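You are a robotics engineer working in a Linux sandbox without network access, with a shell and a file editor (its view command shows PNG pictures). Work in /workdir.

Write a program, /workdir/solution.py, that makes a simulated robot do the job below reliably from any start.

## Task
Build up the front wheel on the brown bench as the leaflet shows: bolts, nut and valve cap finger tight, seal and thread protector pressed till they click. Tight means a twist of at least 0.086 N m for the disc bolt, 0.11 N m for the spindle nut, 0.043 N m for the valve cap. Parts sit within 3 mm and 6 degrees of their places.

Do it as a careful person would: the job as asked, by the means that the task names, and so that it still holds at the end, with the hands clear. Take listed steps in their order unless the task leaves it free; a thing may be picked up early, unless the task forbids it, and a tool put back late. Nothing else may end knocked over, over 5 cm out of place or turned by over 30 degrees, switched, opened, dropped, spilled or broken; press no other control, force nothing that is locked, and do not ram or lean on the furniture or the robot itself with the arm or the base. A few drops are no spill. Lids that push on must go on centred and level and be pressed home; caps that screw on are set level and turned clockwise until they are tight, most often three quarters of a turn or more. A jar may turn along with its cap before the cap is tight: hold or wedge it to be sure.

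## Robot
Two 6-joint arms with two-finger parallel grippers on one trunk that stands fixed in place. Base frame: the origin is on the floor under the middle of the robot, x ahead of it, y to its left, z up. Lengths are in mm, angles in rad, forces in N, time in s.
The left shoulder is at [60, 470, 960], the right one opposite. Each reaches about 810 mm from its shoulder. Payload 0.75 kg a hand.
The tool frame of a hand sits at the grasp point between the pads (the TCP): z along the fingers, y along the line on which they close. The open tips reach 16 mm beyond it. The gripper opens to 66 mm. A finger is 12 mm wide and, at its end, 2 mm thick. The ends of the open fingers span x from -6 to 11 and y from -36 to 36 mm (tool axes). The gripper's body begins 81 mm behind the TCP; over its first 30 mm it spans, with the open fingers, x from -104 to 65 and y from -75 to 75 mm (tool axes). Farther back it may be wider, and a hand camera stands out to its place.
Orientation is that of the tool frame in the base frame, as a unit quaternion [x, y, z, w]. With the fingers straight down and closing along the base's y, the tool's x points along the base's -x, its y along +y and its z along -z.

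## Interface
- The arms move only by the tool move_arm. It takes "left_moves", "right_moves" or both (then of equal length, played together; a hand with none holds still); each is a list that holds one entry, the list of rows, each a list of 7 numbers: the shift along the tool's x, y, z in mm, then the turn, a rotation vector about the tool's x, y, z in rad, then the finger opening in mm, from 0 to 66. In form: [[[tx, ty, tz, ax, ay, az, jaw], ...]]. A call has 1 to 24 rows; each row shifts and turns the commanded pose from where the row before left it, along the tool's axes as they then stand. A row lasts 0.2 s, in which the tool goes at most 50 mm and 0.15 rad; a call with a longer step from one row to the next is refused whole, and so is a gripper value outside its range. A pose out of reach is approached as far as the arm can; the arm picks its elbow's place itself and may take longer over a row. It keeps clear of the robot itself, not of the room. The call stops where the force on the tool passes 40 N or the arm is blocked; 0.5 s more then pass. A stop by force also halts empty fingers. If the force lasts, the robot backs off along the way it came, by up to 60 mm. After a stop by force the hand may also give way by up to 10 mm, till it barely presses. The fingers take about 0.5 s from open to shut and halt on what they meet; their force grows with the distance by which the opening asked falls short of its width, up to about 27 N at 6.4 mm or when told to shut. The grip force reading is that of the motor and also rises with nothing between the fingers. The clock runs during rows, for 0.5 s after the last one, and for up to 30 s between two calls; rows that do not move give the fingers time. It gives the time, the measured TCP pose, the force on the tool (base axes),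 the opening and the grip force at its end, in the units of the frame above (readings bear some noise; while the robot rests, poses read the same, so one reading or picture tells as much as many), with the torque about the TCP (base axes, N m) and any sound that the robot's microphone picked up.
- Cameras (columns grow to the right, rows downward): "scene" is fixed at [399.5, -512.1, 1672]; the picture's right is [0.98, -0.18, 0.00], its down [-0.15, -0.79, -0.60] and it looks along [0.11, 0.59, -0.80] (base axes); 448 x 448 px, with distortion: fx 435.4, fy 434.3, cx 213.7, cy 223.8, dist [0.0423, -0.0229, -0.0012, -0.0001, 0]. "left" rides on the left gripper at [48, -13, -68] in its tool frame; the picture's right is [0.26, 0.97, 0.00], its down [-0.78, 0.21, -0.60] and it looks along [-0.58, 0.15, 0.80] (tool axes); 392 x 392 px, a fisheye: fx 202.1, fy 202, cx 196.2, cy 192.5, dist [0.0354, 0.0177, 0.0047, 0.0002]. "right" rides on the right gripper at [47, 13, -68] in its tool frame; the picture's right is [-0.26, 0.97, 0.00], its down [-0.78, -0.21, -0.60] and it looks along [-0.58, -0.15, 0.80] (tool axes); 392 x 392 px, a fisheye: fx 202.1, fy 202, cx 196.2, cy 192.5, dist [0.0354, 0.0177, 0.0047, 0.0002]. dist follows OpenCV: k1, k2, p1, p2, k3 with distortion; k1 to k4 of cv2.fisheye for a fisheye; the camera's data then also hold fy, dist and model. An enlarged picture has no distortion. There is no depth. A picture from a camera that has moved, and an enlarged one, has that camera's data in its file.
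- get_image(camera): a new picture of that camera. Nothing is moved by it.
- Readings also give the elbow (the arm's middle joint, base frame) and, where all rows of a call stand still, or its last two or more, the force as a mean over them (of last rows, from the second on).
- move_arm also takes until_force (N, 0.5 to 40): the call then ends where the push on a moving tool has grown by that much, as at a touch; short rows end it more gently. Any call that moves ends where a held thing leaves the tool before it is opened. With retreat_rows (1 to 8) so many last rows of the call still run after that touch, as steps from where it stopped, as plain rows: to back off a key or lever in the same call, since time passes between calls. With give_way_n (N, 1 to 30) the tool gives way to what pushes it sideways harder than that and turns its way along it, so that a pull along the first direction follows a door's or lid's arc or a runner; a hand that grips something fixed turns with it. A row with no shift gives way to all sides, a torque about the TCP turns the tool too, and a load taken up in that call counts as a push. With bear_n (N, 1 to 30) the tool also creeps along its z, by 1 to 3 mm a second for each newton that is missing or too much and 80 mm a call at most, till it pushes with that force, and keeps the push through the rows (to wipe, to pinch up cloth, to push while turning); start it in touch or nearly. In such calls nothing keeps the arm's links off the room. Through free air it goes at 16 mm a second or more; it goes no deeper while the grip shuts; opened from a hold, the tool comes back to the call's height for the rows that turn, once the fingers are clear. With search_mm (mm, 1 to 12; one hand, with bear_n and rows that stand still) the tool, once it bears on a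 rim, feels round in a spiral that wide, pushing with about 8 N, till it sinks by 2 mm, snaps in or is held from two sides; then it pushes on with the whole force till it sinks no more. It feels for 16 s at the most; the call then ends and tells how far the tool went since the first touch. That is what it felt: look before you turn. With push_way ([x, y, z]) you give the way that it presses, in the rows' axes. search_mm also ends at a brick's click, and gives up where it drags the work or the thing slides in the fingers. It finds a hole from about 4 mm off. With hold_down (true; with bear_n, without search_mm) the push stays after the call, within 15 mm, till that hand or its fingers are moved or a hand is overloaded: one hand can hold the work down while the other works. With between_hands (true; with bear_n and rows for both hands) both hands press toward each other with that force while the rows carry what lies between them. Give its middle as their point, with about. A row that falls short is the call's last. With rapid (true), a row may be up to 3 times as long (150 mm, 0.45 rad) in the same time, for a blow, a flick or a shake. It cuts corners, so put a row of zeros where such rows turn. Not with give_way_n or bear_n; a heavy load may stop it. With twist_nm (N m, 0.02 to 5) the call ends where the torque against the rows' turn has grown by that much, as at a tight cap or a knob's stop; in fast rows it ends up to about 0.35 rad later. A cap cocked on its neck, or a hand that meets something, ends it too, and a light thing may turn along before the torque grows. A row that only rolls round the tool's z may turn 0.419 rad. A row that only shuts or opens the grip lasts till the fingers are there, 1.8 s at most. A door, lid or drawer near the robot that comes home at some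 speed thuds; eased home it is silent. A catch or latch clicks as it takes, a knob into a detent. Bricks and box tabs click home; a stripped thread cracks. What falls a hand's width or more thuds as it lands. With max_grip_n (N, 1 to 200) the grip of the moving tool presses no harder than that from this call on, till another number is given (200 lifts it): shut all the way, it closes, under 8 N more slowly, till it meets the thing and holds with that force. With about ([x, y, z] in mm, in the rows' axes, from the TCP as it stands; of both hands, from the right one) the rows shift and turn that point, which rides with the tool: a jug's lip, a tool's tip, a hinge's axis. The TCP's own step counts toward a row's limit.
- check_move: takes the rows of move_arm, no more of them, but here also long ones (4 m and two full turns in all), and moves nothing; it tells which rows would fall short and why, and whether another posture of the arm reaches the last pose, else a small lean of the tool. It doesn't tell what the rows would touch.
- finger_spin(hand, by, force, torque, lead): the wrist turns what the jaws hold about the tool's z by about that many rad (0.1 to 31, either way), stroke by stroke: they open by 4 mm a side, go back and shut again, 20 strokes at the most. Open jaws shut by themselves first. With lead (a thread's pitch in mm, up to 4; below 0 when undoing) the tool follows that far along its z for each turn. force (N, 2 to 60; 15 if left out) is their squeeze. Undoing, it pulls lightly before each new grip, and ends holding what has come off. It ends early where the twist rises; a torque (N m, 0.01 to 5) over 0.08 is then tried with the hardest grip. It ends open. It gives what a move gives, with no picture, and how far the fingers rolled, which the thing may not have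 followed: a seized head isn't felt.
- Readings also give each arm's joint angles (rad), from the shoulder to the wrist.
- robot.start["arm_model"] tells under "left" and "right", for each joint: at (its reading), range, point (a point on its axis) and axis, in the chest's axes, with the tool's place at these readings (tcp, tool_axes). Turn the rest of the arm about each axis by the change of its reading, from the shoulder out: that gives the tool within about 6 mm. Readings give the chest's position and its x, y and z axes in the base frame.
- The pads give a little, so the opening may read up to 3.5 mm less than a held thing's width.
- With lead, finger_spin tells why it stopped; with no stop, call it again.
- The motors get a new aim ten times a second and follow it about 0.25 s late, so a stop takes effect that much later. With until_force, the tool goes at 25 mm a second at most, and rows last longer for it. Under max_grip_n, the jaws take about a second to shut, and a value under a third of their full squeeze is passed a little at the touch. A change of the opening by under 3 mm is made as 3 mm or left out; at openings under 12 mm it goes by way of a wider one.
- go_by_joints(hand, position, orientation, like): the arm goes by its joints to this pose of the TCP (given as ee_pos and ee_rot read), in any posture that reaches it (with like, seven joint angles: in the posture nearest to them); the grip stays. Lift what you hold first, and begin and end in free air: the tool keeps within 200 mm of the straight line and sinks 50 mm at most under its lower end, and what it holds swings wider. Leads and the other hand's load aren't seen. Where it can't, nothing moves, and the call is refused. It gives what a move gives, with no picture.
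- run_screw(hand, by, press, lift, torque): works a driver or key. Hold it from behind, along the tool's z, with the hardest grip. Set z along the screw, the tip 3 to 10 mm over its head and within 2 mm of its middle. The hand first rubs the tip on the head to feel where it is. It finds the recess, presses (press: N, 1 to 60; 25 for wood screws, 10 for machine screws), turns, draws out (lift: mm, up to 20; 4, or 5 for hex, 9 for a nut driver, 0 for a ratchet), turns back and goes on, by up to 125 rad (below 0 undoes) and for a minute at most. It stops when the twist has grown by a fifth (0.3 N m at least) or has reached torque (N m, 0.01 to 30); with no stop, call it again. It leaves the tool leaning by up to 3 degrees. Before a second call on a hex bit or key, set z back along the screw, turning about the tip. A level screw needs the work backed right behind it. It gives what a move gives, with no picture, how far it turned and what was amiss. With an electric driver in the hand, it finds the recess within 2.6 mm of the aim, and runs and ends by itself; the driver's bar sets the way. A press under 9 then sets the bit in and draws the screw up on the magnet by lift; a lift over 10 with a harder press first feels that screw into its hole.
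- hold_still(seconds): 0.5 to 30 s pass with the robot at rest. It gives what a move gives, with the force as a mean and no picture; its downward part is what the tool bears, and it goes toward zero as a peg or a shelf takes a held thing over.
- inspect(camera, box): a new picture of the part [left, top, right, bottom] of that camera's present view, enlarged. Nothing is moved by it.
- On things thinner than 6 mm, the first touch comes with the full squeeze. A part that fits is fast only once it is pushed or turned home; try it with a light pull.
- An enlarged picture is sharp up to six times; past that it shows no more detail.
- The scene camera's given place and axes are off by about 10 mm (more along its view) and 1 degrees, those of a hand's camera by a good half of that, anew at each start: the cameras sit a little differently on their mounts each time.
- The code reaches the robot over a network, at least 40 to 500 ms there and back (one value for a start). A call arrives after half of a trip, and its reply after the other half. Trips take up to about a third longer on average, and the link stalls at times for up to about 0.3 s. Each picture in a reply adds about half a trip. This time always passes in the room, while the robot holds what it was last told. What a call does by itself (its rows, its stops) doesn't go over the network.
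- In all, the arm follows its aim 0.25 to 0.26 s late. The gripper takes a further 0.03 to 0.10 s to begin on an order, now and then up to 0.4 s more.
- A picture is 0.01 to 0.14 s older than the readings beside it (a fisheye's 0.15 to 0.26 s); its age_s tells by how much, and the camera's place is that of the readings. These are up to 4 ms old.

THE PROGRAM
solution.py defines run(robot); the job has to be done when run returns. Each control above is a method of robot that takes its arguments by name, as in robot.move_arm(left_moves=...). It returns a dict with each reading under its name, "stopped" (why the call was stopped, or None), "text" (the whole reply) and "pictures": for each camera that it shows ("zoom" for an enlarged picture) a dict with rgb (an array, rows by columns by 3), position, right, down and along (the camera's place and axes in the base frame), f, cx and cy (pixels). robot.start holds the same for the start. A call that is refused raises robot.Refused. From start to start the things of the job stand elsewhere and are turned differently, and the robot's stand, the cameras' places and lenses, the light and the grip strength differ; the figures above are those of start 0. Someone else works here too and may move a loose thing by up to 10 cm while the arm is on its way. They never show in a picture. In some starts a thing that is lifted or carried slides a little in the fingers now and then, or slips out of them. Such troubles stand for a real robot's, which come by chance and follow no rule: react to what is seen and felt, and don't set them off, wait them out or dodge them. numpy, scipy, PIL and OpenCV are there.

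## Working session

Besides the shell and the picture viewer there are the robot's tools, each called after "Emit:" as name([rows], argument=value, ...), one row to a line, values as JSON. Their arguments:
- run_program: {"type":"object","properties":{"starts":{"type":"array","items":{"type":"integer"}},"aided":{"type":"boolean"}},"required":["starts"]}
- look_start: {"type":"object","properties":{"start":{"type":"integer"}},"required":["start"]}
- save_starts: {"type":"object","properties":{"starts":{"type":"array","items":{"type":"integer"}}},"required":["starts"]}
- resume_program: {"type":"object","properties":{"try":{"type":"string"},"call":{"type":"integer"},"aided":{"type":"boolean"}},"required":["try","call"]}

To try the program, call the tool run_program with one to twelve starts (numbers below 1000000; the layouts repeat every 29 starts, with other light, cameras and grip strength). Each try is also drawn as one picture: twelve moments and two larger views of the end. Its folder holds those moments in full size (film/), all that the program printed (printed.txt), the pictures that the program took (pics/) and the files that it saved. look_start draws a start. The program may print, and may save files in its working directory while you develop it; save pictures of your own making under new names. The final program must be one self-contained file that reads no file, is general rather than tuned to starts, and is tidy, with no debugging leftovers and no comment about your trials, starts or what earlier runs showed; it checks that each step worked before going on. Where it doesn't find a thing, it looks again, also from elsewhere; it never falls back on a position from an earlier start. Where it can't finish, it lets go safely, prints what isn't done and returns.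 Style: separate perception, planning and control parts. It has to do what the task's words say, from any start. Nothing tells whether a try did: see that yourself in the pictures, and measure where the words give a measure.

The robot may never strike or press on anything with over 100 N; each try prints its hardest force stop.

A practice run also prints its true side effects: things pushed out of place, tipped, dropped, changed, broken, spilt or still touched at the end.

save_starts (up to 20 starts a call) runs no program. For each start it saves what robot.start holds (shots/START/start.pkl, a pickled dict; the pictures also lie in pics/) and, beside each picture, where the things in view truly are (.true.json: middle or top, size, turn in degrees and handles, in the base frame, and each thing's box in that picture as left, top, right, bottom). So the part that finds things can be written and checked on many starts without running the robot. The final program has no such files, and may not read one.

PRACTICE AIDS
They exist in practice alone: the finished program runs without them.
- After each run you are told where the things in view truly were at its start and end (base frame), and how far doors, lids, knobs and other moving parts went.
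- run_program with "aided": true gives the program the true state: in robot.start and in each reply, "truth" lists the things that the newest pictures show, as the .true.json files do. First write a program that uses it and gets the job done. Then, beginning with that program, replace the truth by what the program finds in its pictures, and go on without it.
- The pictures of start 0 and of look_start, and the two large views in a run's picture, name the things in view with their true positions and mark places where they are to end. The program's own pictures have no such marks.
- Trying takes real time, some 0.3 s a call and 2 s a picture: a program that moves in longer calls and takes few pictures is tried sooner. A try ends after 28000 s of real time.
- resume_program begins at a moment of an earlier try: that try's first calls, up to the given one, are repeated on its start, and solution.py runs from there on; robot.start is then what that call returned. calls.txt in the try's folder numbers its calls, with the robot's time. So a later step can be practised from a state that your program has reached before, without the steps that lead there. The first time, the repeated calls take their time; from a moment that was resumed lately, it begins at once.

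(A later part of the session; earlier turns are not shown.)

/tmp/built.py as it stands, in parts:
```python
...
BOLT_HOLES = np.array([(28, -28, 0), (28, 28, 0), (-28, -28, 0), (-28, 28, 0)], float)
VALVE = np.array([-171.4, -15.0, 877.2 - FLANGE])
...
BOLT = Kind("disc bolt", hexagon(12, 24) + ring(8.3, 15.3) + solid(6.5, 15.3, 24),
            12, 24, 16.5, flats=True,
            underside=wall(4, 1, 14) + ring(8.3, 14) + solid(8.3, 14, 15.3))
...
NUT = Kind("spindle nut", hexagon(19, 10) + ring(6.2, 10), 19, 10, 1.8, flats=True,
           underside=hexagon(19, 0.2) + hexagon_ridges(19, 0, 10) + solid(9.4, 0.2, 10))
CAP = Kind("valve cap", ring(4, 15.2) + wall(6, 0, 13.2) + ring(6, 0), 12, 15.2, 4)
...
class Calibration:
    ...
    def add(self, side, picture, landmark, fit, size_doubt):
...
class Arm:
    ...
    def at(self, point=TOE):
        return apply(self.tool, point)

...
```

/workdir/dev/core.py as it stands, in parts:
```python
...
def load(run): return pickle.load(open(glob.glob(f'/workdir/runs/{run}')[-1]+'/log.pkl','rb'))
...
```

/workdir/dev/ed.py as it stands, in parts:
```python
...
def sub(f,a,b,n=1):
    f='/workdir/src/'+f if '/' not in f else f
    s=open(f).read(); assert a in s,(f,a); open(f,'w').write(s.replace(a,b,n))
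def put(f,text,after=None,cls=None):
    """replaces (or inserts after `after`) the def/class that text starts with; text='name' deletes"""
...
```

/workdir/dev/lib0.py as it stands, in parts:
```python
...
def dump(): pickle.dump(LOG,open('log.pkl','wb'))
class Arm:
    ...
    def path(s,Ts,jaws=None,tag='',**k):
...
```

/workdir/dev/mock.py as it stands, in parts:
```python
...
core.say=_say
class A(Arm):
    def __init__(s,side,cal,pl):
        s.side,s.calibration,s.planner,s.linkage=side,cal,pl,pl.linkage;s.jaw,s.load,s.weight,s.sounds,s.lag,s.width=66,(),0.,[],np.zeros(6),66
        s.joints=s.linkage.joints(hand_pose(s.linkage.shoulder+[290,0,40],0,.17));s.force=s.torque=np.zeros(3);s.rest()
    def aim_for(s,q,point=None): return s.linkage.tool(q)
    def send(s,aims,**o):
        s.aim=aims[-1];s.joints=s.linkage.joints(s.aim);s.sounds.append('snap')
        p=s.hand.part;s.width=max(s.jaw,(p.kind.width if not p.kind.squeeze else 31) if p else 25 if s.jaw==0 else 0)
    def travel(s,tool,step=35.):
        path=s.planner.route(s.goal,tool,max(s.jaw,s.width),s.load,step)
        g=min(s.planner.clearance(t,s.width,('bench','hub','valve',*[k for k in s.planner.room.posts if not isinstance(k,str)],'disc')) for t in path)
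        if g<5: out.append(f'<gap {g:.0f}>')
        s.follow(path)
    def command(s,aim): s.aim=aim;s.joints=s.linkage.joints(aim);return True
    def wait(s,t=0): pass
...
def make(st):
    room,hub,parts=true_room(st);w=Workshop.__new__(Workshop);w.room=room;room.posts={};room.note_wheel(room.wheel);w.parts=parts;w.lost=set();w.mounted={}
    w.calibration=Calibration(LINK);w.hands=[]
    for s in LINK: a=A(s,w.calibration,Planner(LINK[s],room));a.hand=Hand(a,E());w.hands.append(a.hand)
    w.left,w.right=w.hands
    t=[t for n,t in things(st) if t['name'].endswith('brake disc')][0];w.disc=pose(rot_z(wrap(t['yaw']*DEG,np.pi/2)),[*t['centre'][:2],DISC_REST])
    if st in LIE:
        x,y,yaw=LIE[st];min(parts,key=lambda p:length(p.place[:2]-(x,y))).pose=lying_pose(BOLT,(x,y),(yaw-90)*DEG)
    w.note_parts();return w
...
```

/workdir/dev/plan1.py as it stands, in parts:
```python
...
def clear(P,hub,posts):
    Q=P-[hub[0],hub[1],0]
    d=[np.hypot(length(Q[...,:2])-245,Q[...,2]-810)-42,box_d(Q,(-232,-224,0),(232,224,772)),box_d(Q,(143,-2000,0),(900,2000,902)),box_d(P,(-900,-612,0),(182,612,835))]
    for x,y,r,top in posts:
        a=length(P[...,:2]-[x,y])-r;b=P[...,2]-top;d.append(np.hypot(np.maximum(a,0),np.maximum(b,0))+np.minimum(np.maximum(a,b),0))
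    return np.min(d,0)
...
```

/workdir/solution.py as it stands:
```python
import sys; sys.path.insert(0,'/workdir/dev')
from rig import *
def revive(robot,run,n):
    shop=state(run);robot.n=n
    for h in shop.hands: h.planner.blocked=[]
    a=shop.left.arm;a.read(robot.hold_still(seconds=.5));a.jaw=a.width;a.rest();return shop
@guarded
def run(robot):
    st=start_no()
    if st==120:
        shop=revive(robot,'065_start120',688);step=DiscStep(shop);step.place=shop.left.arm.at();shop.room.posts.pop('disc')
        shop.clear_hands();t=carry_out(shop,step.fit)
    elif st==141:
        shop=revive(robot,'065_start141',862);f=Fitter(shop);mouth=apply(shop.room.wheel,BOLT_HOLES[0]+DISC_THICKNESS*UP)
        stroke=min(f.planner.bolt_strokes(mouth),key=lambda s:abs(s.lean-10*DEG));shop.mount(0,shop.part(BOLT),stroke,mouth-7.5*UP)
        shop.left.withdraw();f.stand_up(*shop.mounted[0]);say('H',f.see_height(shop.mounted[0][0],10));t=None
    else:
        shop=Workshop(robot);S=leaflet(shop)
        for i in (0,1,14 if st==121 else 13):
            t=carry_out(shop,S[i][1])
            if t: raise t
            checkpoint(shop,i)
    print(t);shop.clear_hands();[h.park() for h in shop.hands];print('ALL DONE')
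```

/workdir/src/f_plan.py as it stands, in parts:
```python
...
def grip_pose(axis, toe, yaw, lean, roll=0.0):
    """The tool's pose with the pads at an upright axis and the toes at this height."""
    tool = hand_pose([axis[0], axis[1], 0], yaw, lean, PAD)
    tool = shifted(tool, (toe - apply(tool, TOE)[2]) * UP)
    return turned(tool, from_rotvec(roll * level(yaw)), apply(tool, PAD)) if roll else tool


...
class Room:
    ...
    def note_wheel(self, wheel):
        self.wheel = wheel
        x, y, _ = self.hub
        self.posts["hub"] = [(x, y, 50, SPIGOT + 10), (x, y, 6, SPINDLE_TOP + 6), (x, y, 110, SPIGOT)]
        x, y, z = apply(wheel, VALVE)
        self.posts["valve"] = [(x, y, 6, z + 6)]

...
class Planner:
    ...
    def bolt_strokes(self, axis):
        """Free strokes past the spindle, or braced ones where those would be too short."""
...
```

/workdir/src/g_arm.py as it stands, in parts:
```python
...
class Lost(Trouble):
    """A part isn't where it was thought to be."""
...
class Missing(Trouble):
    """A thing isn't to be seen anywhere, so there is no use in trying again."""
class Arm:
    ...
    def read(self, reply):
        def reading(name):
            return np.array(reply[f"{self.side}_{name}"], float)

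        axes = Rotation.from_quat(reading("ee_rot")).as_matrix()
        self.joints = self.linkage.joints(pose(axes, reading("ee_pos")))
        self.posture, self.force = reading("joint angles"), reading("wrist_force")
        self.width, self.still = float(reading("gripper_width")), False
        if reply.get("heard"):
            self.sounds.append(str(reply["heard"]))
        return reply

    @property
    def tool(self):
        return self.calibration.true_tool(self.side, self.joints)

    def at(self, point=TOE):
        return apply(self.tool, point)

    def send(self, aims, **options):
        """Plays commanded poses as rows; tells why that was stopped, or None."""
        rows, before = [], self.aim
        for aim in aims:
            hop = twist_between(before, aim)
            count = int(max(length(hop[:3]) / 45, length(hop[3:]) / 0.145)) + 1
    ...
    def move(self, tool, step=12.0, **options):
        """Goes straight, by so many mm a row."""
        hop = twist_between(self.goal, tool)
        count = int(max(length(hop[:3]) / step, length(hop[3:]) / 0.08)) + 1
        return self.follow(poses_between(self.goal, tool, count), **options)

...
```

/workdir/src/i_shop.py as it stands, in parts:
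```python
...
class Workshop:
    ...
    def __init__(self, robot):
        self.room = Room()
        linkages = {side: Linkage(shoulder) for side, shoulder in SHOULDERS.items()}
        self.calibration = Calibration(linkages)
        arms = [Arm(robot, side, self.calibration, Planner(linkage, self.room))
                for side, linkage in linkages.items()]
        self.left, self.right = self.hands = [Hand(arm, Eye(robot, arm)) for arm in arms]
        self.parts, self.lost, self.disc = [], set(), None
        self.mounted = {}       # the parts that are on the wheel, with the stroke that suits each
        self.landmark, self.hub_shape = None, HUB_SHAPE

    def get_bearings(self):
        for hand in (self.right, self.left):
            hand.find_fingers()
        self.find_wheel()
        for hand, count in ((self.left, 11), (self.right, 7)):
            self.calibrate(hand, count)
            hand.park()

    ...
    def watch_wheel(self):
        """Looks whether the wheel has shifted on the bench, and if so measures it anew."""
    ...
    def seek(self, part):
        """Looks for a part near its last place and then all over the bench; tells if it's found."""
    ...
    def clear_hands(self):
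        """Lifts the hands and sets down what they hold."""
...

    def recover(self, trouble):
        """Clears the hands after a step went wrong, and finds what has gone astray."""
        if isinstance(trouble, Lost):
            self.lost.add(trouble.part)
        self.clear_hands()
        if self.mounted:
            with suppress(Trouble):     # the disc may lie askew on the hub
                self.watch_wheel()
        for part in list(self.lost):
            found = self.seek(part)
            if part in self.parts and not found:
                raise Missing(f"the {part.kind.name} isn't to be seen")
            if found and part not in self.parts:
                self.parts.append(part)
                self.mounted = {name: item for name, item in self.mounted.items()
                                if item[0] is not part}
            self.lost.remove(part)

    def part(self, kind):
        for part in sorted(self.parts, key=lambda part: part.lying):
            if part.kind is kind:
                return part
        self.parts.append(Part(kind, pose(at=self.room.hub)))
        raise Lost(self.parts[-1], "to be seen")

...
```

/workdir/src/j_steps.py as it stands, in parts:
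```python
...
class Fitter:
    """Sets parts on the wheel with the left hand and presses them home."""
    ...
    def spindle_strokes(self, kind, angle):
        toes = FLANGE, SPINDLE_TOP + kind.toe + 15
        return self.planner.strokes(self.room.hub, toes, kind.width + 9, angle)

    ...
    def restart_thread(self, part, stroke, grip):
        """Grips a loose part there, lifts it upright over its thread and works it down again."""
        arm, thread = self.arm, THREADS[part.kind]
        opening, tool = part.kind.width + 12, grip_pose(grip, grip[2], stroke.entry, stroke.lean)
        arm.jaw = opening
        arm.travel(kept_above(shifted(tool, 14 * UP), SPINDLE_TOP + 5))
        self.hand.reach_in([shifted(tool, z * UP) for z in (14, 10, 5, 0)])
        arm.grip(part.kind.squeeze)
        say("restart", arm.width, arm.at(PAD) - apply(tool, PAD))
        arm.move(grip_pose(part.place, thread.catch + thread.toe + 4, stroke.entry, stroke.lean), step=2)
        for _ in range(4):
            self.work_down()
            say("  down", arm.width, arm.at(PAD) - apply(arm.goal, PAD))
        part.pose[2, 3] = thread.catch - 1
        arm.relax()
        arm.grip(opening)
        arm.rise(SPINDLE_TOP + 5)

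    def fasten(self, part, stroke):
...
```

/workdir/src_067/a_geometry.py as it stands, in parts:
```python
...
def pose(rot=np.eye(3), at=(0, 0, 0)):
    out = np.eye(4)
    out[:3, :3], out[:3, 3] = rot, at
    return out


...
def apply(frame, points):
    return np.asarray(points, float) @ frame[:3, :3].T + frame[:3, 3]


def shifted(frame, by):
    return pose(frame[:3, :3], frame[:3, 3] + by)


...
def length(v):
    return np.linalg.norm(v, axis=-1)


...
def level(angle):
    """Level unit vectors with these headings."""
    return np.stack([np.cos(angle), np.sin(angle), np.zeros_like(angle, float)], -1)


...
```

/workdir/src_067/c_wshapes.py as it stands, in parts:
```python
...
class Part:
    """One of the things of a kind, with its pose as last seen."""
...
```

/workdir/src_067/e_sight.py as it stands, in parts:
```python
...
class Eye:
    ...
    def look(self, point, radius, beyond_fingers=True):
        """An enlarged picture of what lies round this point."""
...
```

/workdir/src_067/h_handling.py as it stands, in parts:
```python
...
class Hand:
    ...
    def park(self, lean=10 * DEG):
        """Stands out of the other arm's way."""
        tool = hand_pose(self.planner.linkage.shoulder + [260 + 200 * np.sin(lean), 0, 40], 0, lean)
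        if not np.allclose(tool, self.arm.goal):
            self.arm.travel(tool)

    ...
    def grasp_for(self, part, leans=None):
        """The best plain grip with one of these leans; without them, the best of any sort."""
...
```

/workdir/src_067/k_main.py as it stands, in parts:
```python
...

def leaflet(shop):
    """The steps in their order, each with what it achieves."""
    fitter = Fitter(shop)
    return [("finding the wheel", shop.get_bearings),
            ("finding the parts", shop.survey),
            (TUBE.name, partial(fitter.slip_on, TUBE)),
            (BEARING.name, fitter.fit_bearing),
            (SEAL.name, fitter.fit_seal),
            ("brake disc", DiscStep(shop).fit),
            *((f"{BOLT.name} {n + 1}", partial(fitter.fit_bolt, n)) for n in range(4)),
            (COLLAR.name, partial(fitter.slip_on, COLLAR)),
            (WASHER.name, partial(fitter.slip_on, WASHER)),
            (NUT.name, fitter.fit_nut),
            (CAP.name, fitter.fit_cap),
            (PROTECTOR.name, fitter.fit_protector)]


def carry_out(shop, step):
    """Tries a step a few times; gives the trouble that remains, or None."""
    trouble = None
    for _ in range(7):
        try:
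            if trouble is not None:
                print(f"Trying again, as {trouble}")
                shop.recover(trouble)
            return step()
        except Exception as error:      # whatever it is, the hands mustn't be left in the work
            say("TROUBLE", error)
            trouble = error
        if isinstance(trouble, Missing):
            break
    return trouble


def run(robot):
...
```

View /tmp/a.png

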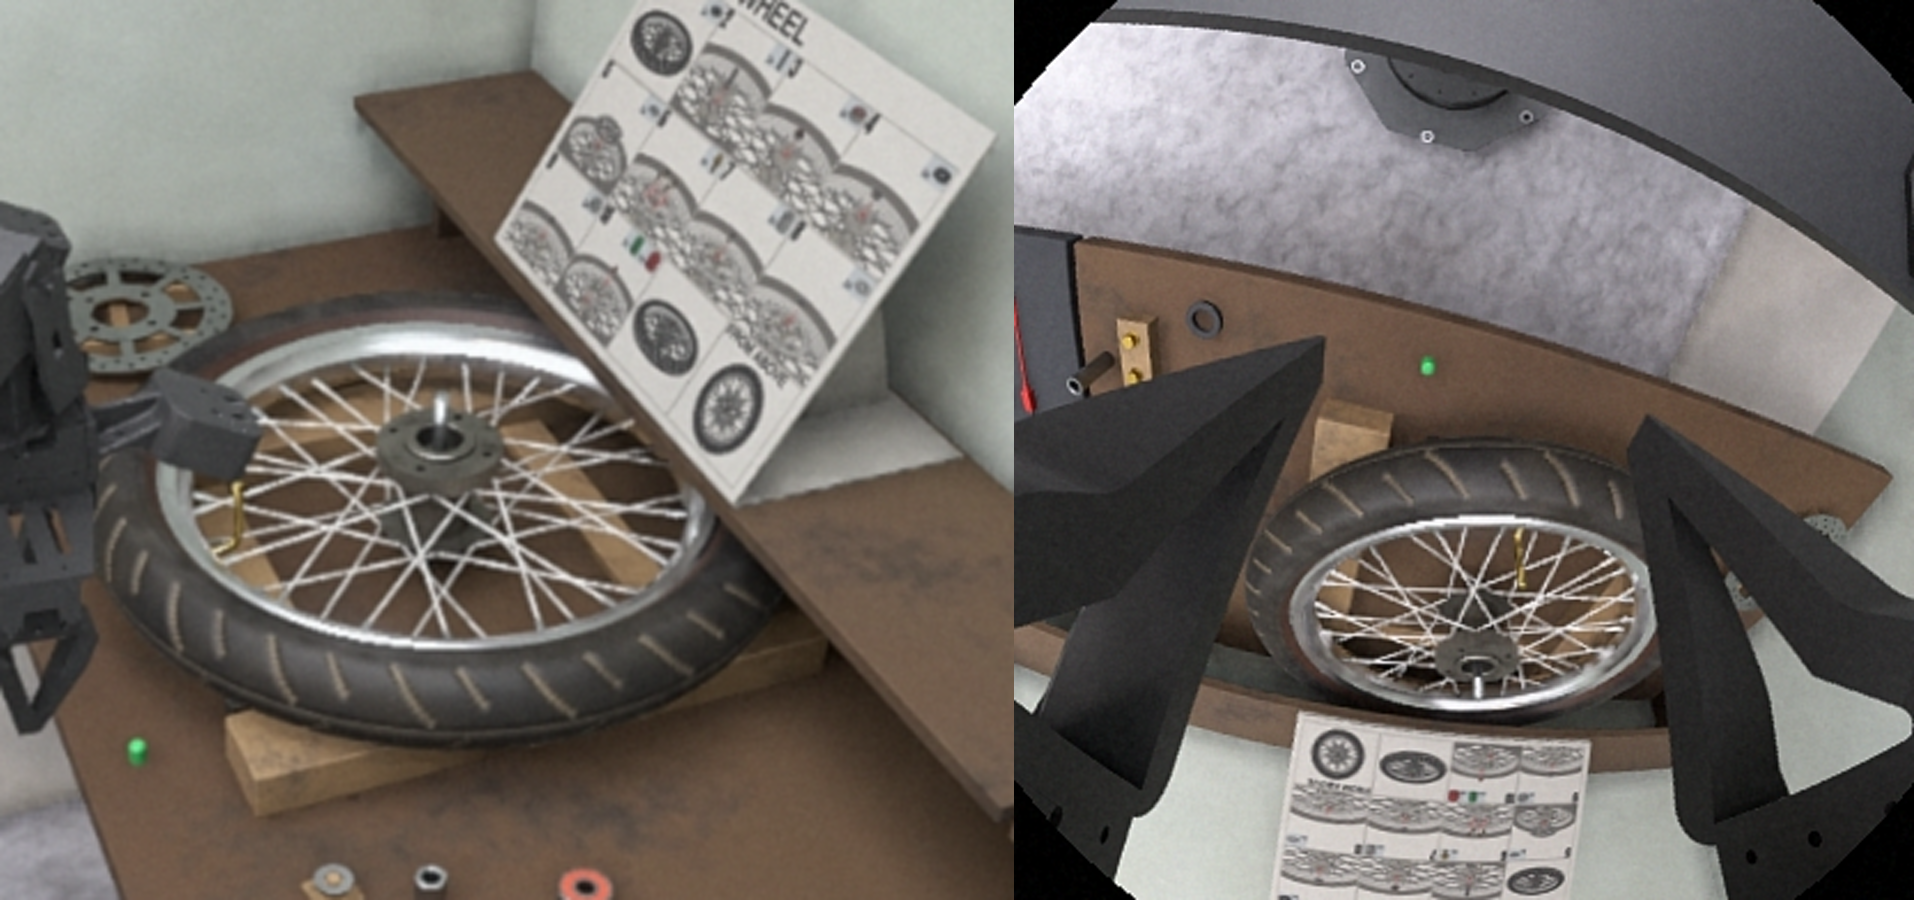

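```bash
cd /workdir && ls runs/062_start40/film; python3 -c "
import cv2,glob,numpy as np
f=sorted(glob.glob('runs/062_start40/film/*'))
a,b=cv2.imread(f[0]),cv2.imread(f[11]);print(a.shape,b.shape)
g=lambda x:cv2.cvtColor(x,cv2.COLOR_BGR2GRAY)
c=np.dstack([g(a),g(a),g(b)])
cv2.imwrite('/tmp/a.png',cv2.resize(c,None,fx=1100/c.shape[1],fy=1100/c.shape[1],interpolation=cv2.INTER_CUBIC))
"; awk -F'[][ ]' '$2>=1045 && $2<=1092' runs/062_start40/said.txt | cut -c1-170 | tail -24; grep -n "def spot_rings" -A28 src/c_vision.py
cd dev; python3 - <<'EOF'
from mock import *
np.set_printoptions(precision=1,suppress=True)
for d,a in ((20,47),(32,47),(20,28),(32,28)):
    w=make(27);nut=w.part(NUT);w.room.note_wheel(shifted(w.room.wheel,d*level(a*DEG)))
    print(d,a,length((nut.place-w.room.hub)[:2]),[round(h.grasp_for(nut).merit,1) for h in w.hands],flush=True)
EOF
```

```text
00_0s.png
01_79s.png
02_165s.png
03_403s.png
04_697s.png
05_955s.png
06_1310s.png
07_1802s.png
08_2335s.png
09_2875s.png
10_3357s.png
11_3742s.png
(400, 640, 3) (400, 640, 3)
[1045 1434s]   end 11.20 [ 4.5  16.99 -2.66] -45.92 [-22.1  13.    5. ]
[1066 1452s] unsettled [ 5.02 10.41 -0.19]
[1067 1458s] grip 39.60 [ 6.59 14.59 -0.93]
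[1068 1460s]   end 11.20 [ 4.44 16.87 -2.58] -46.00 [-22.   12.6   6.3]
[1089 1478s] unsettled [ 4.67 10.56  0.08]
[1090 1484s] grip 39.40 [ 6.08 14.62 -0.77]
[1091 1486s]   end 11.00 [ 4.64 16.6  -1.85] -45.90 [-22.5  12.9   4.7]
296:def spot_rings(picture, middle, reach, radii, grain=0.5, count=6):
297-    """Places on the level of middle round which edges run at these radii, with their scores."""
298-    def square(half):
299-        steps = np.arange(-int(half / grain), int(half / grain) + 1) * grain
300-        return steps + 1j * steps[:, None]
301-
302-    grid, spokes = square(reach + max(radii)), square(max(radii) + 3 * grain)
303-    places = middle + np.stack([grid.real, grid.imag, 0 * grid.real], -1)
304-    pixels = picture.pixels(places)
305-    along_y, along_x = np.gradient(picture.sample(picture.tone, pixels), axis=(0, 1))
306-    edges = ((along_x + 1j * along_y) ** 2).mean(-1)
307-    edges *= picture.sample(picture.free, pixels) / (np.abs(edges) + 9)
308-    band = sum(np.exp(-0.5 * ((np.abs(spokes) - r) / grain) ** 2) / r for r in radii)
309-    kernel = band / band.sum() * np.exp(2j * np.angle(spokes))
310-    score = cv2.filter2D(edges.real, -1, kernel.real) + cv2.filter2D(edges.imag, -1, kernel.imag)
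311-    peaks = (score == cv2.dilate(score, np.ones((15, 15)))) & (np.abs(grid) < reach)
312-    order = np.argsort(-score[peaks])[:count]
313-    return list(zip(places[peaks][order], score[peaks][order]))
314-
315-
20 47 251.66514029487047 [np.float64(-1.6), np.float64(-9.0)]
32 47 263.14548930851714 [np.float64(-0.2), np.float64(-8.6)]
20 28 252.64766996293696 [np.float64(1.9), np.float64(-22.4)]
32 28 264.64760006529775 [np.float64(5.1), np.float64(-0.8)]
```

View /tmp/a.png

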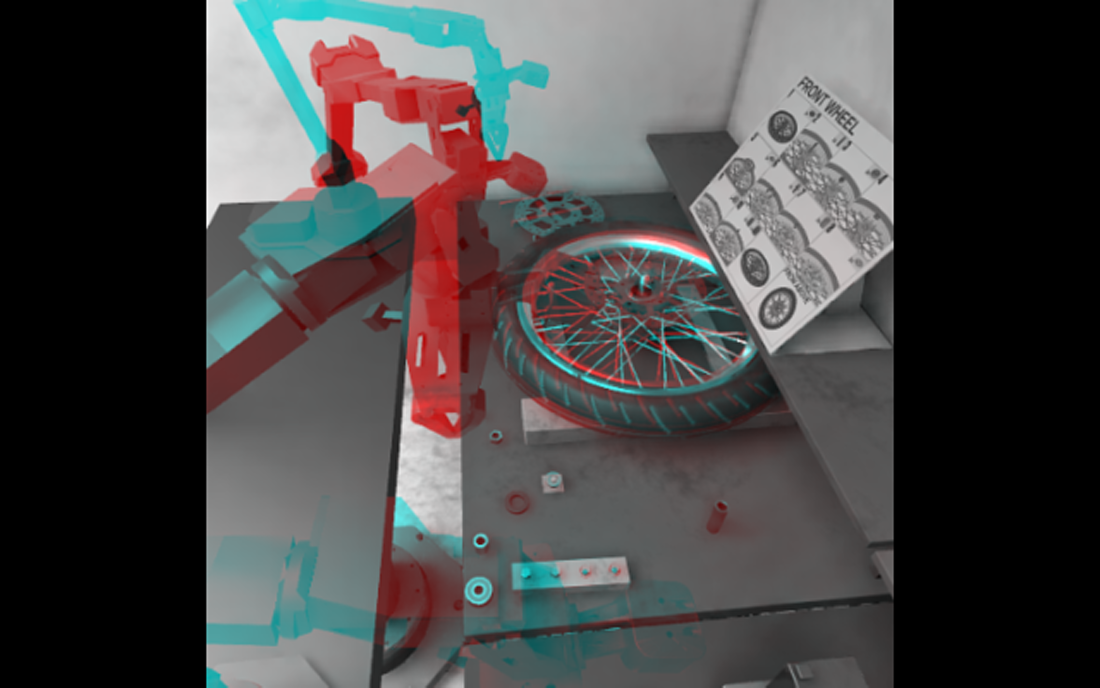

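```bash
cd /workdir/dev && python3 - <<'EOF'
from ed import *
sub('g_arm.py','''        self.width, self.still = float(reading("gripper_width")), False
''','''        self.width, self.still = float(reading("gripper_width")), False
        self.time = reply["time_s"]
''')
sub('i_shop.py','''        self.parts, self.lost, self.disc = [], set(), None
''','''        self.parts, self.lost, self.disc = [], set(), None
        self.not_on_bench = set()
''')
sub('i_shop.py','''    def get_bearings(self):''','''    @property
    def time(self):
        return max(hand.arm.time for hand in self.hands)

    def get_bearings(self):''')
put('i_shop.py','''
    def recover(self, trouble):
        """Clears the hands after a step went wrong, and finds what has gone astray."""
        if isinstance(trouble, Lost) and trouble.part not in self.not_on_bench:
            self.lost.add(trouble.part)
        self.clear_hands()
        if self.mounted:
            with suppress(Trouble):     # the disc may lie askew on the hub
                self.watch_wheel()
        for part in list(self.lost):
            if not self.seek(part):
                if part in self.parts:
                    raise Missing(f"the {part.kind.name} isn't to be seen")
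                self.not_on_bench.add(part)
            elif part not in self.parts:
                self.parts.append(part)
                self.mounted = {name: item for name, item in self.mounted.items()
                                if item[0] is not part}
            self.lost.remove(part)
''')
put('k_main.py','''
def carry_out(shop, step):
    """Tries a step a few times; gives the trouble that remains, or None."""
    trouble, deadline = None, np.inf
    for _ in range(TRIES):
        try:
            if trouble is not None:
                print(f"Trying again, as {trouble}")
                shop.recover(trouble)
            return step()
        except Exception as error:      # whatever it is, the hands mustn't be left in the work
            say("TROUBLE", error)
            trouble, deadline = error, min(deadline, shop.time + PATIENCE)
        if isinstance(trouble, Missing) or shop.time > deadline:
            break
    return trouble
''')
sub('k_main.py','''def leaflet(shop):''','''TRIES = 7           # at one step
PATIENCE = 1200     # seconds after a step's first trouble in which it may be tried again


def leaflet(shop):''')
EOF
python3 build.py; python3 - <<'EOF'
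import pickle,sys
sys.path.insert(0,'/workdir/dev')
L=pickle.load(open('/workdir/runs/067_start141/log.pkl','rb'))
print({e['name']:('time_s' in e['r']) for e in L if e['kind']=='move'})
EOF
cd ..; for s in 116 117 118 124 126 127 142 144; do echo $s; grep -h -A14 "fetched thread" runs/065_start$s/said.txt | grep "push\|>>\|tamp\|height" | cut -c1-150; done; cat dev/core.py
```

```text
undefined set()
long [2801] lines 3058
{'hold_still': True, 'go_by_joints': True, 'move_arm': True}
116
[2632 4556s] push 6 [ -0.3    0.43 903.9 ] [ 25.4 -10.1   2.2] 17.90
[2633 4557s] push 10 [ -0.95   0.47 903.07] [ 6.3 -2.8  2.3] 17.90
[2634 4559s] push 14 [ -0.66   0.86 901.93] [13.6 -6.1  9.8] 17.90
[2635 4560s] push 18 [ -0.45   0.69 900.38] [14.1 -6.7 17.4] 17.90
[2641 4567s] height thread protector 901.38 [  0.03  -0.21 901.36] -0.00 0.92 1.00 []
[2649 4579s] tamp 12 [-1.1  -1.54 -1.38] 916.01 [-5.7  3.1 14.2]
[2650 4581s] tamp 12 [-2.19 -6.83 -3.02] 914.37 [-10.5   1.9  11.7]
117
[2394 4118s] push 6 [ -0.11   0.35 900.99] [-10.3   7.5   0.1] 18.10
[2395 4119s] >> carry_out/fit_protector/twist None snap
[2395 4119s] push 10 [  0.72  -0.27 899.5 ] [-2.6  2.9 14.7] 18.10
[2401 4126s] height thread protector 900.09 [  0.17  -0.17 899.93] -0.01 0.87 1.00 []
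118
[2111 3463s] push 6 [ -0.16   0.43 903.84] [ 6.5 -3.6  3.2] 17.60
[2112 3465s] push 10 [  0.05   0.37 899.96] [-1.5  1.1 11.5] 17.60
[2113 3466s] >> carry_out/fit_protector/twist None snap
[2113 3466s] push 14 [  0.75   0.36 898.49] [13.2 -5.5 23.9] 17.60
[2119 3472s] height thread protector 899.76 [ -0.03   0.22 899.88] -0.01 0.89 1.00 []
124
[2598 4224s] push 6 [ -0.66  -0.22 897.98] [-11.6   5.8   1.4] 17.70
[2599 4226s] >> carry_out/fit_protector/twist None snap
[2599 4226s] push 10 [  0.04  -0.51 896.65] [ 9.6 -4.6 19.5] 17.70
[2605 4233s] height thread protector 899.97 [ -0.02  -0.05 899.99] -0.01 0.85 1.00 []
126
[2625 3990s] push 6 [ -0.03   0.21 900.94] [ 29.1 -11.9   1.6] 17.80
[2626 3992s] push 10 [ -0.09   0.22 901.07] [-3.   1.   0.8] 17.80
[2627 3993s] push 14 [  0.05   0.1  900.58] [ 27.7 -11.2  11.7] 17.80
[2628 3995s] push 18 [ -0.07   0.03 900.37] [ 21.6 -11.   14.5] 17.80
[2634 4001s] height thread protector 901.46 [  0.61   0.27 901.23] -0.00 0.94 1.00 []
[2640 4009s] >> _out/fit_protector/click_home/tamp/twist None snap
[2640 4009s] tamp 12 [ 0.27 -0.33 -4.38] 913.09 [-12.1   6.7  11.9]
[2645 4013s] height thread protector 900.04 [  0.42   0.18 899.88] -0.00 0.94 1.00 []
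127
[2344 3927s] push 6 [ -1.06   0.51 902.4 ] [-0.5  0.3 -0.7] 17.90
[2345 3929s] >> carry_out/fit_protector/twist None snap
[2345 3929s] push 10 [ -0.54   0.32 898.92] [ 6.2 -2.1 14.7] 17.90
[2351 3935s] height thread protector 899.03 [  0.32  -0.28 898.46] -0.00 0.79 1.00 []
142
[2176 3518s] push 6 [  0.15   0.27 905.17] [15.9 -9.   2.2] 17.90
[2177 3519s] push 10 [ -0.47   0.34 901.38] [ 0.9 -1.2 -1.4] 17.90
[2178 3521s] push 14 [ -0.2    0.62 900.3 ] [ 5.4 -2.4 16.5] 17.90
[2179 3522s] >> carry_out/fit_protector/twist None snap
144
[2131 3812s] push 6 [ -0.19  -0.37 901.46] [19.9 -8.5 -1. ] 17.60
[2132 3813s] push 10 [ -0.21  -0.23 900.48] [11.  -4.7  8.2] 17.60
[2133 3815s] push 14 [ -0.1   -0.27 900.18] [ 8.  -3.2 12.9] 17.60
[2134 3816s] >> carry_out/fit_protector/twist None snap
[2134 3816s] push 18 [ -0.    -0.38 899.29] [16.3 -7.  18.5] 17.60
[2140 3824s] height thread protector 900.35 [  0.11  -0.59 900.11] -0.00 0.84 1.00 []
import os
os.environ.setdefault('OMP_NUM_THREADS','1');os.environ.setdefault('OPENBLAS_NUM_THREADS','1')
import glob, pickle, time, sys, json
for _f in sorted(glob.glob('/workdir/src/*.py')): exec(compile(open(_f).read(),_f,'exec'))
from PIL import Image
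np.set_printoptions(precision=2,suppress=True,linewidth=200)
def sheet(ims,cols,out='/tmp/m.png',size=None):
    if size: ims=[cv2.resize(i,(size,size),interpolation=cv2.INTER_AREA if i.shape[0]>size else cv2.INTER_CUBIC) for i in ims]
    ims=list(ims)+[ims[0]*0]*(-len(ims)%cols)
    Image.fromarray(np.vstack([np.hstack(ims[i:i+cols]) for i in range(0,len(ims),cols)])).save(out)
def draw(pic,items=(),s=2,text=''):
    im=cv2.resize(pic.rgb,None,fx=s,fy=s,interpolation=cv2.INTER_CUBIC)
    for k,(shape,P) in enumerate(items):
        _,uv,_=outline(pic,shape,inverse(pic.camera)@P)
        if not len(uv): continue
        fr=pic.sample(pic.free,uv)
        for p,f in zip(np.clip((uv+.5)*s-.5,-99,5000),fr): cv2.circle(im,(int(p[0]*16),int(p[1]*16)),12,[(0,255,0),(0,200,255),(255,0,255)][k%3] if f>.5 else (255,0,0),-1,cv2.LINE_AA,4)
    cv2.putText(im,text,(4,13*s),0,.45*s,(255,255,0),s)
    return im
def load(run): return pickle.load(open(glob.glob(f'/workdir/runs/{run}')[-1]+'/log.pkl','rb'))
LINK={'left':Linkage([60,470,960]),'right':Linkage([60,-470,960])}
MOUNT0={'left':pose(from_rotvec([-0.5434,-0.4183,1.2642]),[48.3,-12.4,-70.2]),'right':pose(from_rotvec([-0.4478,-0.5824,1.7592]),[48,12.6,-67.5])}
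def show_err(c,side):
    e=c.errors[side];return f"dq {e[:6]/DEG} mount {e[6:9]} {e[9:12]/DEG} sag {e[12:]/DEG}"
def truth0(st):
    d={}
    for c in ['scene','left','right']:
        for t in json.load(open(f'/workdir/shots/{st%29}/pics/000_{c}.true.json'))['things']: d[(t['name'],tuple(t['centre']))]=t
    return list(d.values())

HUBS={0: (705, 180), 10: (705, 180), 17: (705, 230), 27: (705, 230), 3: (655, 130), 16: (655, 180), 13: (605, 130), 15: (655, 230), 24: (655, 230), 28: (655, 230), 4: (655, 280), 11: (605, 180), 12: (605, 180), 18: (605, 180), 2: (605, 230), 14: (605, 230), 20: (605, 230), 5: (605, 280), 19: (605, 280), 9: (605, 330), 1: (555, 180), 21: (555, 280), 6: (555, 230), 7: (555, 230), 8: (555, 230), 22: (555, 230), 23: (555, 230), 25: (555, 230), 26: (555, 230)}
```

```bash
cd /workdir/dev && python3 - <<'EOF'
from ed import *
sub('j_steps.py','''        arm.move(grip_pose(part.place, thread.catch + thread.toe + 4, stroke.entry, stroke.lean), step=2)
''','''        over = grip_pose(part.place, thread.catch + thread.toe + 4, stroke.entry, stroke.lean)
        arm.move(over, step=2)
''')
sub('/workdir/dev/core.py',"sorted(glob.glob('/workdir/src/*.py'))","sorted(glob.glob(os.environ.get('SRC','/workdir/src/*.py')))")
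sub('/workdir/dev/mock.py',"class A(Arm):\n","class A(Arm):\n    time=0.\n")
sub('/workdir/dev/mock.py',"w.lost=set();","w.lost=set();w.not_on_bench=set();")
EOF
python3 build.py ../solution.py; export SRC=/workdir/solution.py
(python3 mock.py 12 13 14 15 16 23 > /tmp/m1.txt 2>&1 &  python3 mock.py 17 19 20 21 5 > /tmp/m2.txt 2>&1; python3 - <<'EOF'
from mock import *
w=make(25);f=Fitter(w)
for kind,mouth,strokes in ((BOLT,apply(w.room.wheel,BOLT_HOLES[0]),None),(BOLT,apply(w.room.wheel,BOLT_HOLES[3]),None),(NUT,w.room.hub,f.spindle_strokes(NUT,2.)),(CAP,apply(w.room.wheel,VALVE),f.planner.strokes(apply(w.room.wheel,VALVE),(870,900),22,2.6))):
    st=(strokes or f.planner.bolt_strokes(mouth))[0];p=Part(kind,pose(at=mouth))
    def bad(s,p,st): raise Lost(p,'x')
    Fitter.screw=bad
    try: f.fasten(p,st)
    except Trouble as e: print(e,p.place,f.arm.at(),out)
EOF
wait); cat /tmp/m1.txt /tmp/m2.txt
```

```text
undefined set()
long [] lines 3059
the disc bolt had missed its thread [583. 202. 861.] [579.39 205.62 919.  ] []
the disc bolt had missed its thread [527. 258. 861.] [521.79 260.37 919.  ] []
the spindle nut had missed its thread [555. 230. 893.] [549.85 232.5  919.  ] []
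the valve cap had missed its thread [383.6 215.  870. ] [379.01 218.43 919.  ] []
12  tub:R30>L20 bea:R10>L25 sea:L35 dis: 1:L30>R10>L40 2:R10>L35 3:R10>L30 4:R10>L25 col:L30 was:R55>R10>L30 nut:L30 cap:L10 pro:L35 64
13  tub:R30>L35 bea:R10>L30 sea:R10>L25 dis: 1:R10>L40 2:R10>L40 3:R10>L30 4:R10>L25 col:L25 was:L35 nut:L42>L35 cap:L10 pro:L35 34
14  tub:R10>L25 bea:R30>L20 sea:L30 dis: 1:L30>R10>L40 2:R10>L30 3:R10>L30 4:R10>R10>L10 col:L20 was:L20 nut:R10>L20 cap:L20 pro:L15 62
15  tub:R10>L35 bea:R50>L25 sea:R10>L30 dis: 1:R30>R10>L40 2:R10>L35 3:R10>L30 4:R20>L30 col:L35 was:L25 nut:R10>L30 cap:L10 pro:L35 47
16  tub:R10>L35 bea:R20>L30 sea:L35 dis: 1:R10>R10>L45 2:R10>L35 3:R10>L35 4:R-123_R60>L35 col:L35 was:L30 nut:R30>L30 cap:R10>L10 pro:L40 48
23  tub:R20>L15 bea:R10>L5 sea:L20 dis: 1:R20>R-0>L10 2:R10>L5 3:R10>L10 4:R10>L10 col:L10 was:L10 nut:R20>L10 cap:L5 pro:L20 54
17  tub:R40>L40 bea:L45 sea:R10>L35 dis: 1:R20>L55 2:R20>L55 3:R20>L45 4:R63>L45 col:L40 was:R10>R10>L35 nut:L35 cap:L20 pro:L40 39
19  tub:R20>L20 bea:R40>L15 sea:L15 dis: 1:L40 2:L35 3:R10>L20 4:R10>L20 col:L25 was:L15 nut:L53>L20 cap:L20 pro:L15 32
20  tub:L35 bea:R20>L20 sea:L30 dis: 1:R10>L40 2:R10>L30 3:R10>L30 4:R10>L20 col:L30 was:R10>L20 nut:L20 cap:L15 pro:L30 23
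21  tub:R40>L10 bea:R10>L5 sea:L5 dis: 1:R10>R10>L5 2:R10>L5 3:R10>L5 4:R10>L5 col:L5 was:L5 nut:L52>L20 cap:L5 pro:L20 61
5  tub:L30 bea:R10>L25 sea:L15 dis: 1:L40 2:L35 3:R20>R10>L5 4:R10>L5 col:L15 was:L15 nut:L15 cap:L10 pro:L37>L25 43
```

```bash
cd /workdir; sed -n 838,850p runs/065_start141/calls.txt | cut -c1-400; ls runs/065_start141/pics | wc -l; ls runs/065_start141/pics | tail -4; cat runs/065_start141/pics/$(ls runs/065_start141/pics | grep json | tail -1) | cut -c1-600; for r in runs/065_* runs/064_*; do echo $r $(( ($(stat -c %Y $r/said.txt) - $(stat -c %Y $r/solution.py))/60 )) min $(tail -1 $r/said.txt); done
```

```text
838 1398.7 s move_arm
839 1399.9 s go_by_joints
840 1401.1 s move_arm
841 1402.3 s go_by_joints
842 1403.4 s move_arm
843 1404.6 s go_by_joints
844 1406.4 s move_arm
845 1408.8 s move_arm
846 1410.4 s hold_still
847 1410.9 s inspect
848 1412.7 s move_arm
849 1414.7 s move_arm
850 1416.7 s move_arm
1790
993_zoom.json
993_zoom.png
996_zoom.json
996_zoom.png
{"position": [303.4, 502.4, 929.4], "right": [-0.4254, 0.9038, -0.0447], "down": [0.5988, 0.3182, 0.7349], "along": [0.6785, 0.2859, -0.6767], "f": 297.0, "cx": 173.0, "cy": 396.9, "age_s": 0.173}
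runs/065_start116 244 min [3133 5406s] end; cpu 157
runs/065_start117 155 min [2410 4139s] end; cpu 125
runs/065_start118 171 min [2128 3482s] end; cpu 103
runs/065_start120 35 min [878 1347s] end; cpu 197
runs/065_start121 167 min [2144 3496s] end; cpu 151
runs/065_start123 136 min [2296 3715s] end; cpu 195
runs/065_start124 159 min [2614 4244s] end; cpu 160
runs/065_start126 189 min [2654 4024s] end; cpu 116
runs/065_start127 188 min [2360 3946s] end; cpu 115
runs/065_start141 128 min [2845 5401s] end; cpu 218
runs/065_start142 139 min [2194 3539s] end; cpu 154
runs/065_start144 186 min [2149 3835s] end; cpu 102
runs/064_start104 198 min [2860 4262s] end; cpu 131
runs/064_start106 170 min [2062 3556s] end; cpu 105
runs/064_start108 133 min [2129 3476s] end; cpu 124
runs/064_start109 139 min [2287 3644s] end; cpu 132
runs/064_start111 198 min [2337 4039s] end; cpu 104
runs/064_start115 105 min [1761 2491s] end; cpu 93
runs/064_start87 33 min [839 1065s] end; cpu 77
runs/064_start90 214 min [2653 4626s] end; cpu 133
runs/064_start93 140 min [2144 3835s] end; cpu 145
runs/064_start96 139 min [2165 3520s] end; cpu 123
runs/064_start97 33 min [796 1198s] end; cpu 55
runs/064_start99 171 min [2394 3794s] end; cpu 138
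```

```bash
cd /workdir/dev && cat > rec_tail.py <<'EOF'
import pickle
import time


class Recorder:
    """Passes calls on to the robot and keeps a record of them."""
    count, clock = 0, 0.0

    def __init__(self, robot):
        self.robot, self.start, self.Refused = robot, robot.start, robot.Refused
        self.file, self.end = open("record.pkl", "wb"), time.time() + 60 * MINUTES
        pickle.dump(("start", {}, {**robot.start, "pictures": {}}), self.file)

    def __getattr__(self, name):
        def call(**arguments):
            if time.time() > self.end:
                raise Missing("the time is up")
            Recorder.count += 1
            try:
                reply = getattr(self.robot, name)(**arguments)
            except self.Refused as error:
                pickle.dump((name, arguments, str(error)), self.file)
                say("refused", str(error)[:90])
                raise
            Recorder.clock = reply.get("time_s", Recorder.clock)
            pictures = {k: {**p, "rgb": None} for k, p in (reply.get("pictures") or {}).items()}
            pickle.dump((name, arguments, {**reply, "pictures": pictures}), self.file)
            self.file.flush()
            if reply.get("stopped") or reply.get("heard"):
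                say(">>", str(reply.get("stopped"))[:90], reply.get("heard") or "")
            return reply
        return call


def say(*words):
    with open("said.txt", "a") as file, np.printoptions(precision=2, suppress=True, linewidth=200):
        text = " ".join("%.2f" % w if isinstance(w, float) else str(w) for w in words)
        file.write(f"[{Recorder.count} {Recorder.clock:.0f}s] {text}\n")


def run(robot, job=run):
    job(Recorder(robot))
    say("end")
EOF
cat > build_rec.py <<'EOF'
import glob,sys
t=''.join(open(f).read().rstrip('\n')+'\n\n\n' for f in sorted(glob.glob('/workdir/src/*.py')))
open('/workdir/solution.py','w').write(t+open('/workdir/dev/rec_tail.py').read().replace('MINUTES',sys.argv[1]))
EOF
cp ../solution.py ../solution_tidy_068.py; cp -r ../src ../src_068; python3 build_rec.py 240; df -h /workdir | tail -1
python3 - <<'EOF'
import pickle,cv2,numpy as np,os,sys,time
L=pickle.load(open('/workdir/runs/065_start120/log.pkl','rb'))
L=[e for e in L if e.get('h')!='x']
for e in [e for e in L if e['kind']=='pic'][::90]:
    import glob
    f=glob.glob(f"/workdir/runs/065_start120/pics/{e['n']:03d}_*.png");print(f,f and np.abs(cv2.imread(f[0])[...,::-1].astype(int)-cv2.imdecode(e['p']['rgb'],1)).mean())
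# feed the recorded replies of the first calls to the self-contained file
os.makedirs('/tmp/t',exist_ok=True);os.chdir('/tmp/t');sys.path.insert(0,'/workdir');import solution
class Stop(BaseException): pass
class R:
    class Refused(Exception): pass
    start={**L[0]['r'],'text':''};n=0
    def __getattr__(s,name):
        def call(**k):
            e=L[R.n];R.n+=1
            if R.n>45: raise Stop
            if e['kind']=='pic':
                assert name in('inspect','get_image'),(R.n,name)
                return {'stopped':None,'pictures':{'zoom' if name=='inspect' else k['camera']:{**e['p'],'rgb':cv2.imdecode(e['p']['rgb'],1)}}}
            assert name==e['name'],(R.n,name);return {**e['r'],'text':''}
        return call
try: solution.run(R())
except Stop: print('ok',os.listdir('.'))
EOF
```

```text
/dev/vda        252G   14G   68G  17% /
['/workdir/runs/065_start120/pics/003_left.png'] 1.027618700541441
['/workdir/runs/065_start120/pics/197_zoom.png'] 38.543139577259474
[] []
['/workdir/runs/065_start120/pics/829_zoom.png'] 43.337383295154794
Trying again, as (28, 'inspect')
Trying again, as (29, 'move_arm')
Trying again, as (30, 'move_arm')
Trying again, as (32, 'move_arm')
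Trying again, as (33, 'move_arm')
Trying again, as (35, 'move_arm')
Not done, as (36, 'move_arm'): finding the wheel, finding the parts, distance tube, ball bearing, dust seal, brake disc, disc bolt 1, disc bolt 2, disc bolt 3, disc bolt 4, short collar, washer, spindle nut, valve cap, thread protector
Traceback (most recent call last):
  File "<stdin>", line 22, in <module>
  File "/workdir/solution.py", line 3138, in run
    job(Recorder(robot))
    ~~~^^^^^^^^^^^^^^^^^
  File "/workdir/solution.py", line 3090, in run
    shop.clear_hands()
    ~~~~~~~~~~~~~~~~^^
  File "/workdir/solution.py", line 2408, in clear_hands
    hand.withdraw()
    ~~~~~~~~~~~~~^^
  File "/workdir/solution.py", line 2232, in withdraw
    arm.grip(arm.OPEN)
    ~~~~~~~~^^^^^^^^^^
  File "/workdir/solution.py", line 2020, in grip
    self.send([self.aim])
    ~~~~~~~~~^^^^^^^^^^^^
  File "/workdir/solution.py", line 1870, in send
    reply = self.read(self.robot.move_arm(**moves, **options))
                      ~~~~~~~~~~~~~~~~~~~^^^^^^^^^^^^^^^^^^^^
  File "/workdir/solution.py", line 3116, in call
    reply = getattr(self.robot, name)(**arguments)
  File "<stdin>", line 20, in call
AssertionError: (39, 'move_arm')
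```

```bash
cd /workdir/dev && python3 - <<'EOF'
from ed import *
sub('/workdir/dev/rec_tail.py','"rgb": None}','"rgb": cv2.imencode(".png", p["rgb"])[1]}')
sub('k_main.py','''    try:
        shop.clear_hands()
        for hand in shop.hands:
            hand.park()
    except (Trouble, robot.Refused) as trouble:
        print(f"The hands aren't clear, as {trouble}")''','''    for clear in (shop.clear_hands, shop.left.park, shop.right.park):
        try:
            clear()
        except Exception as trouble:
            print(f"The hands aren't clear, as {trouble}")''')
EOF
python3 build.py ../solution_tidy_068.py; rm -r ../src_068; cp -r ../src ../src_068; python3 build_rec.py 235
python3 - <<'EOF'
import pickle,cv2,numpy as np,os,sys,time
L=pickle.load(open('/workdir/runs/065_start120/log.pkl','rb'))
L=[e for e in L if e.get('h')!='x']
os.chdir('/tmp/t');sys.path.insert(0,'/workdir');import solution
class Stop(BaseException): pass
class R:
    class Refused(Exception): pass
    start={**L[0]['r'],'text':''};n=0
    def __getattr__(s,name):
        def call(**k):
            e=L[R.n];R.n+=1
            if R.n>26: raise Stop
            if e['kind']=='pic':
                return {'stopped':None,'pictures':{'zoom' if name=='inspect' else k['camera']:{**e['p'],'rgb':cv2.imdecode(e['p']['rgb'],1)}}}
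            return {**e['r'],'text':''}
        return call
try: solution.run(R())
except Stop: print('ok',os.listdir('.'))
EOF
grep -n "say(" ../solution.py | grep -v "^.*def say" | cut -c1-150 | grep -n "look\|note"
```

```text
undefined set()
long [] lines 3058
ok ['record.pkl', 'said.txt']
6:1768:                    plan_disc.note = (round(window / DEG), side, round(lean / DEG), round(more / DEG), round(less / DEG), off, float(round(risk, 
29:2923:        say("plan", plan_disc.note)
32:2987:        say("over", arm.width, arm.at(DISC_PAD) - apply(arm.goal, DISC_PAD), self.eye.look(arm.at(), 100) and "")
```

```bash
cd /workdir/dev && python3 - <<'EOF'
from ed import *
sub('j_steps.py',', self.eye.look(arm.at(), 100) and "")',')')
EOF
python3 build.py ../solution_tidy_068.py; rm -r ../src_068; cp -r ../src ../src_068; python3 build_rec.py 235; python3 -m py_compile ../solution.py; grep "say(" ../solution.py | grep -c "eye\.\|robot\."
```

```text
undefined set()
long [] lines 3058
0
```

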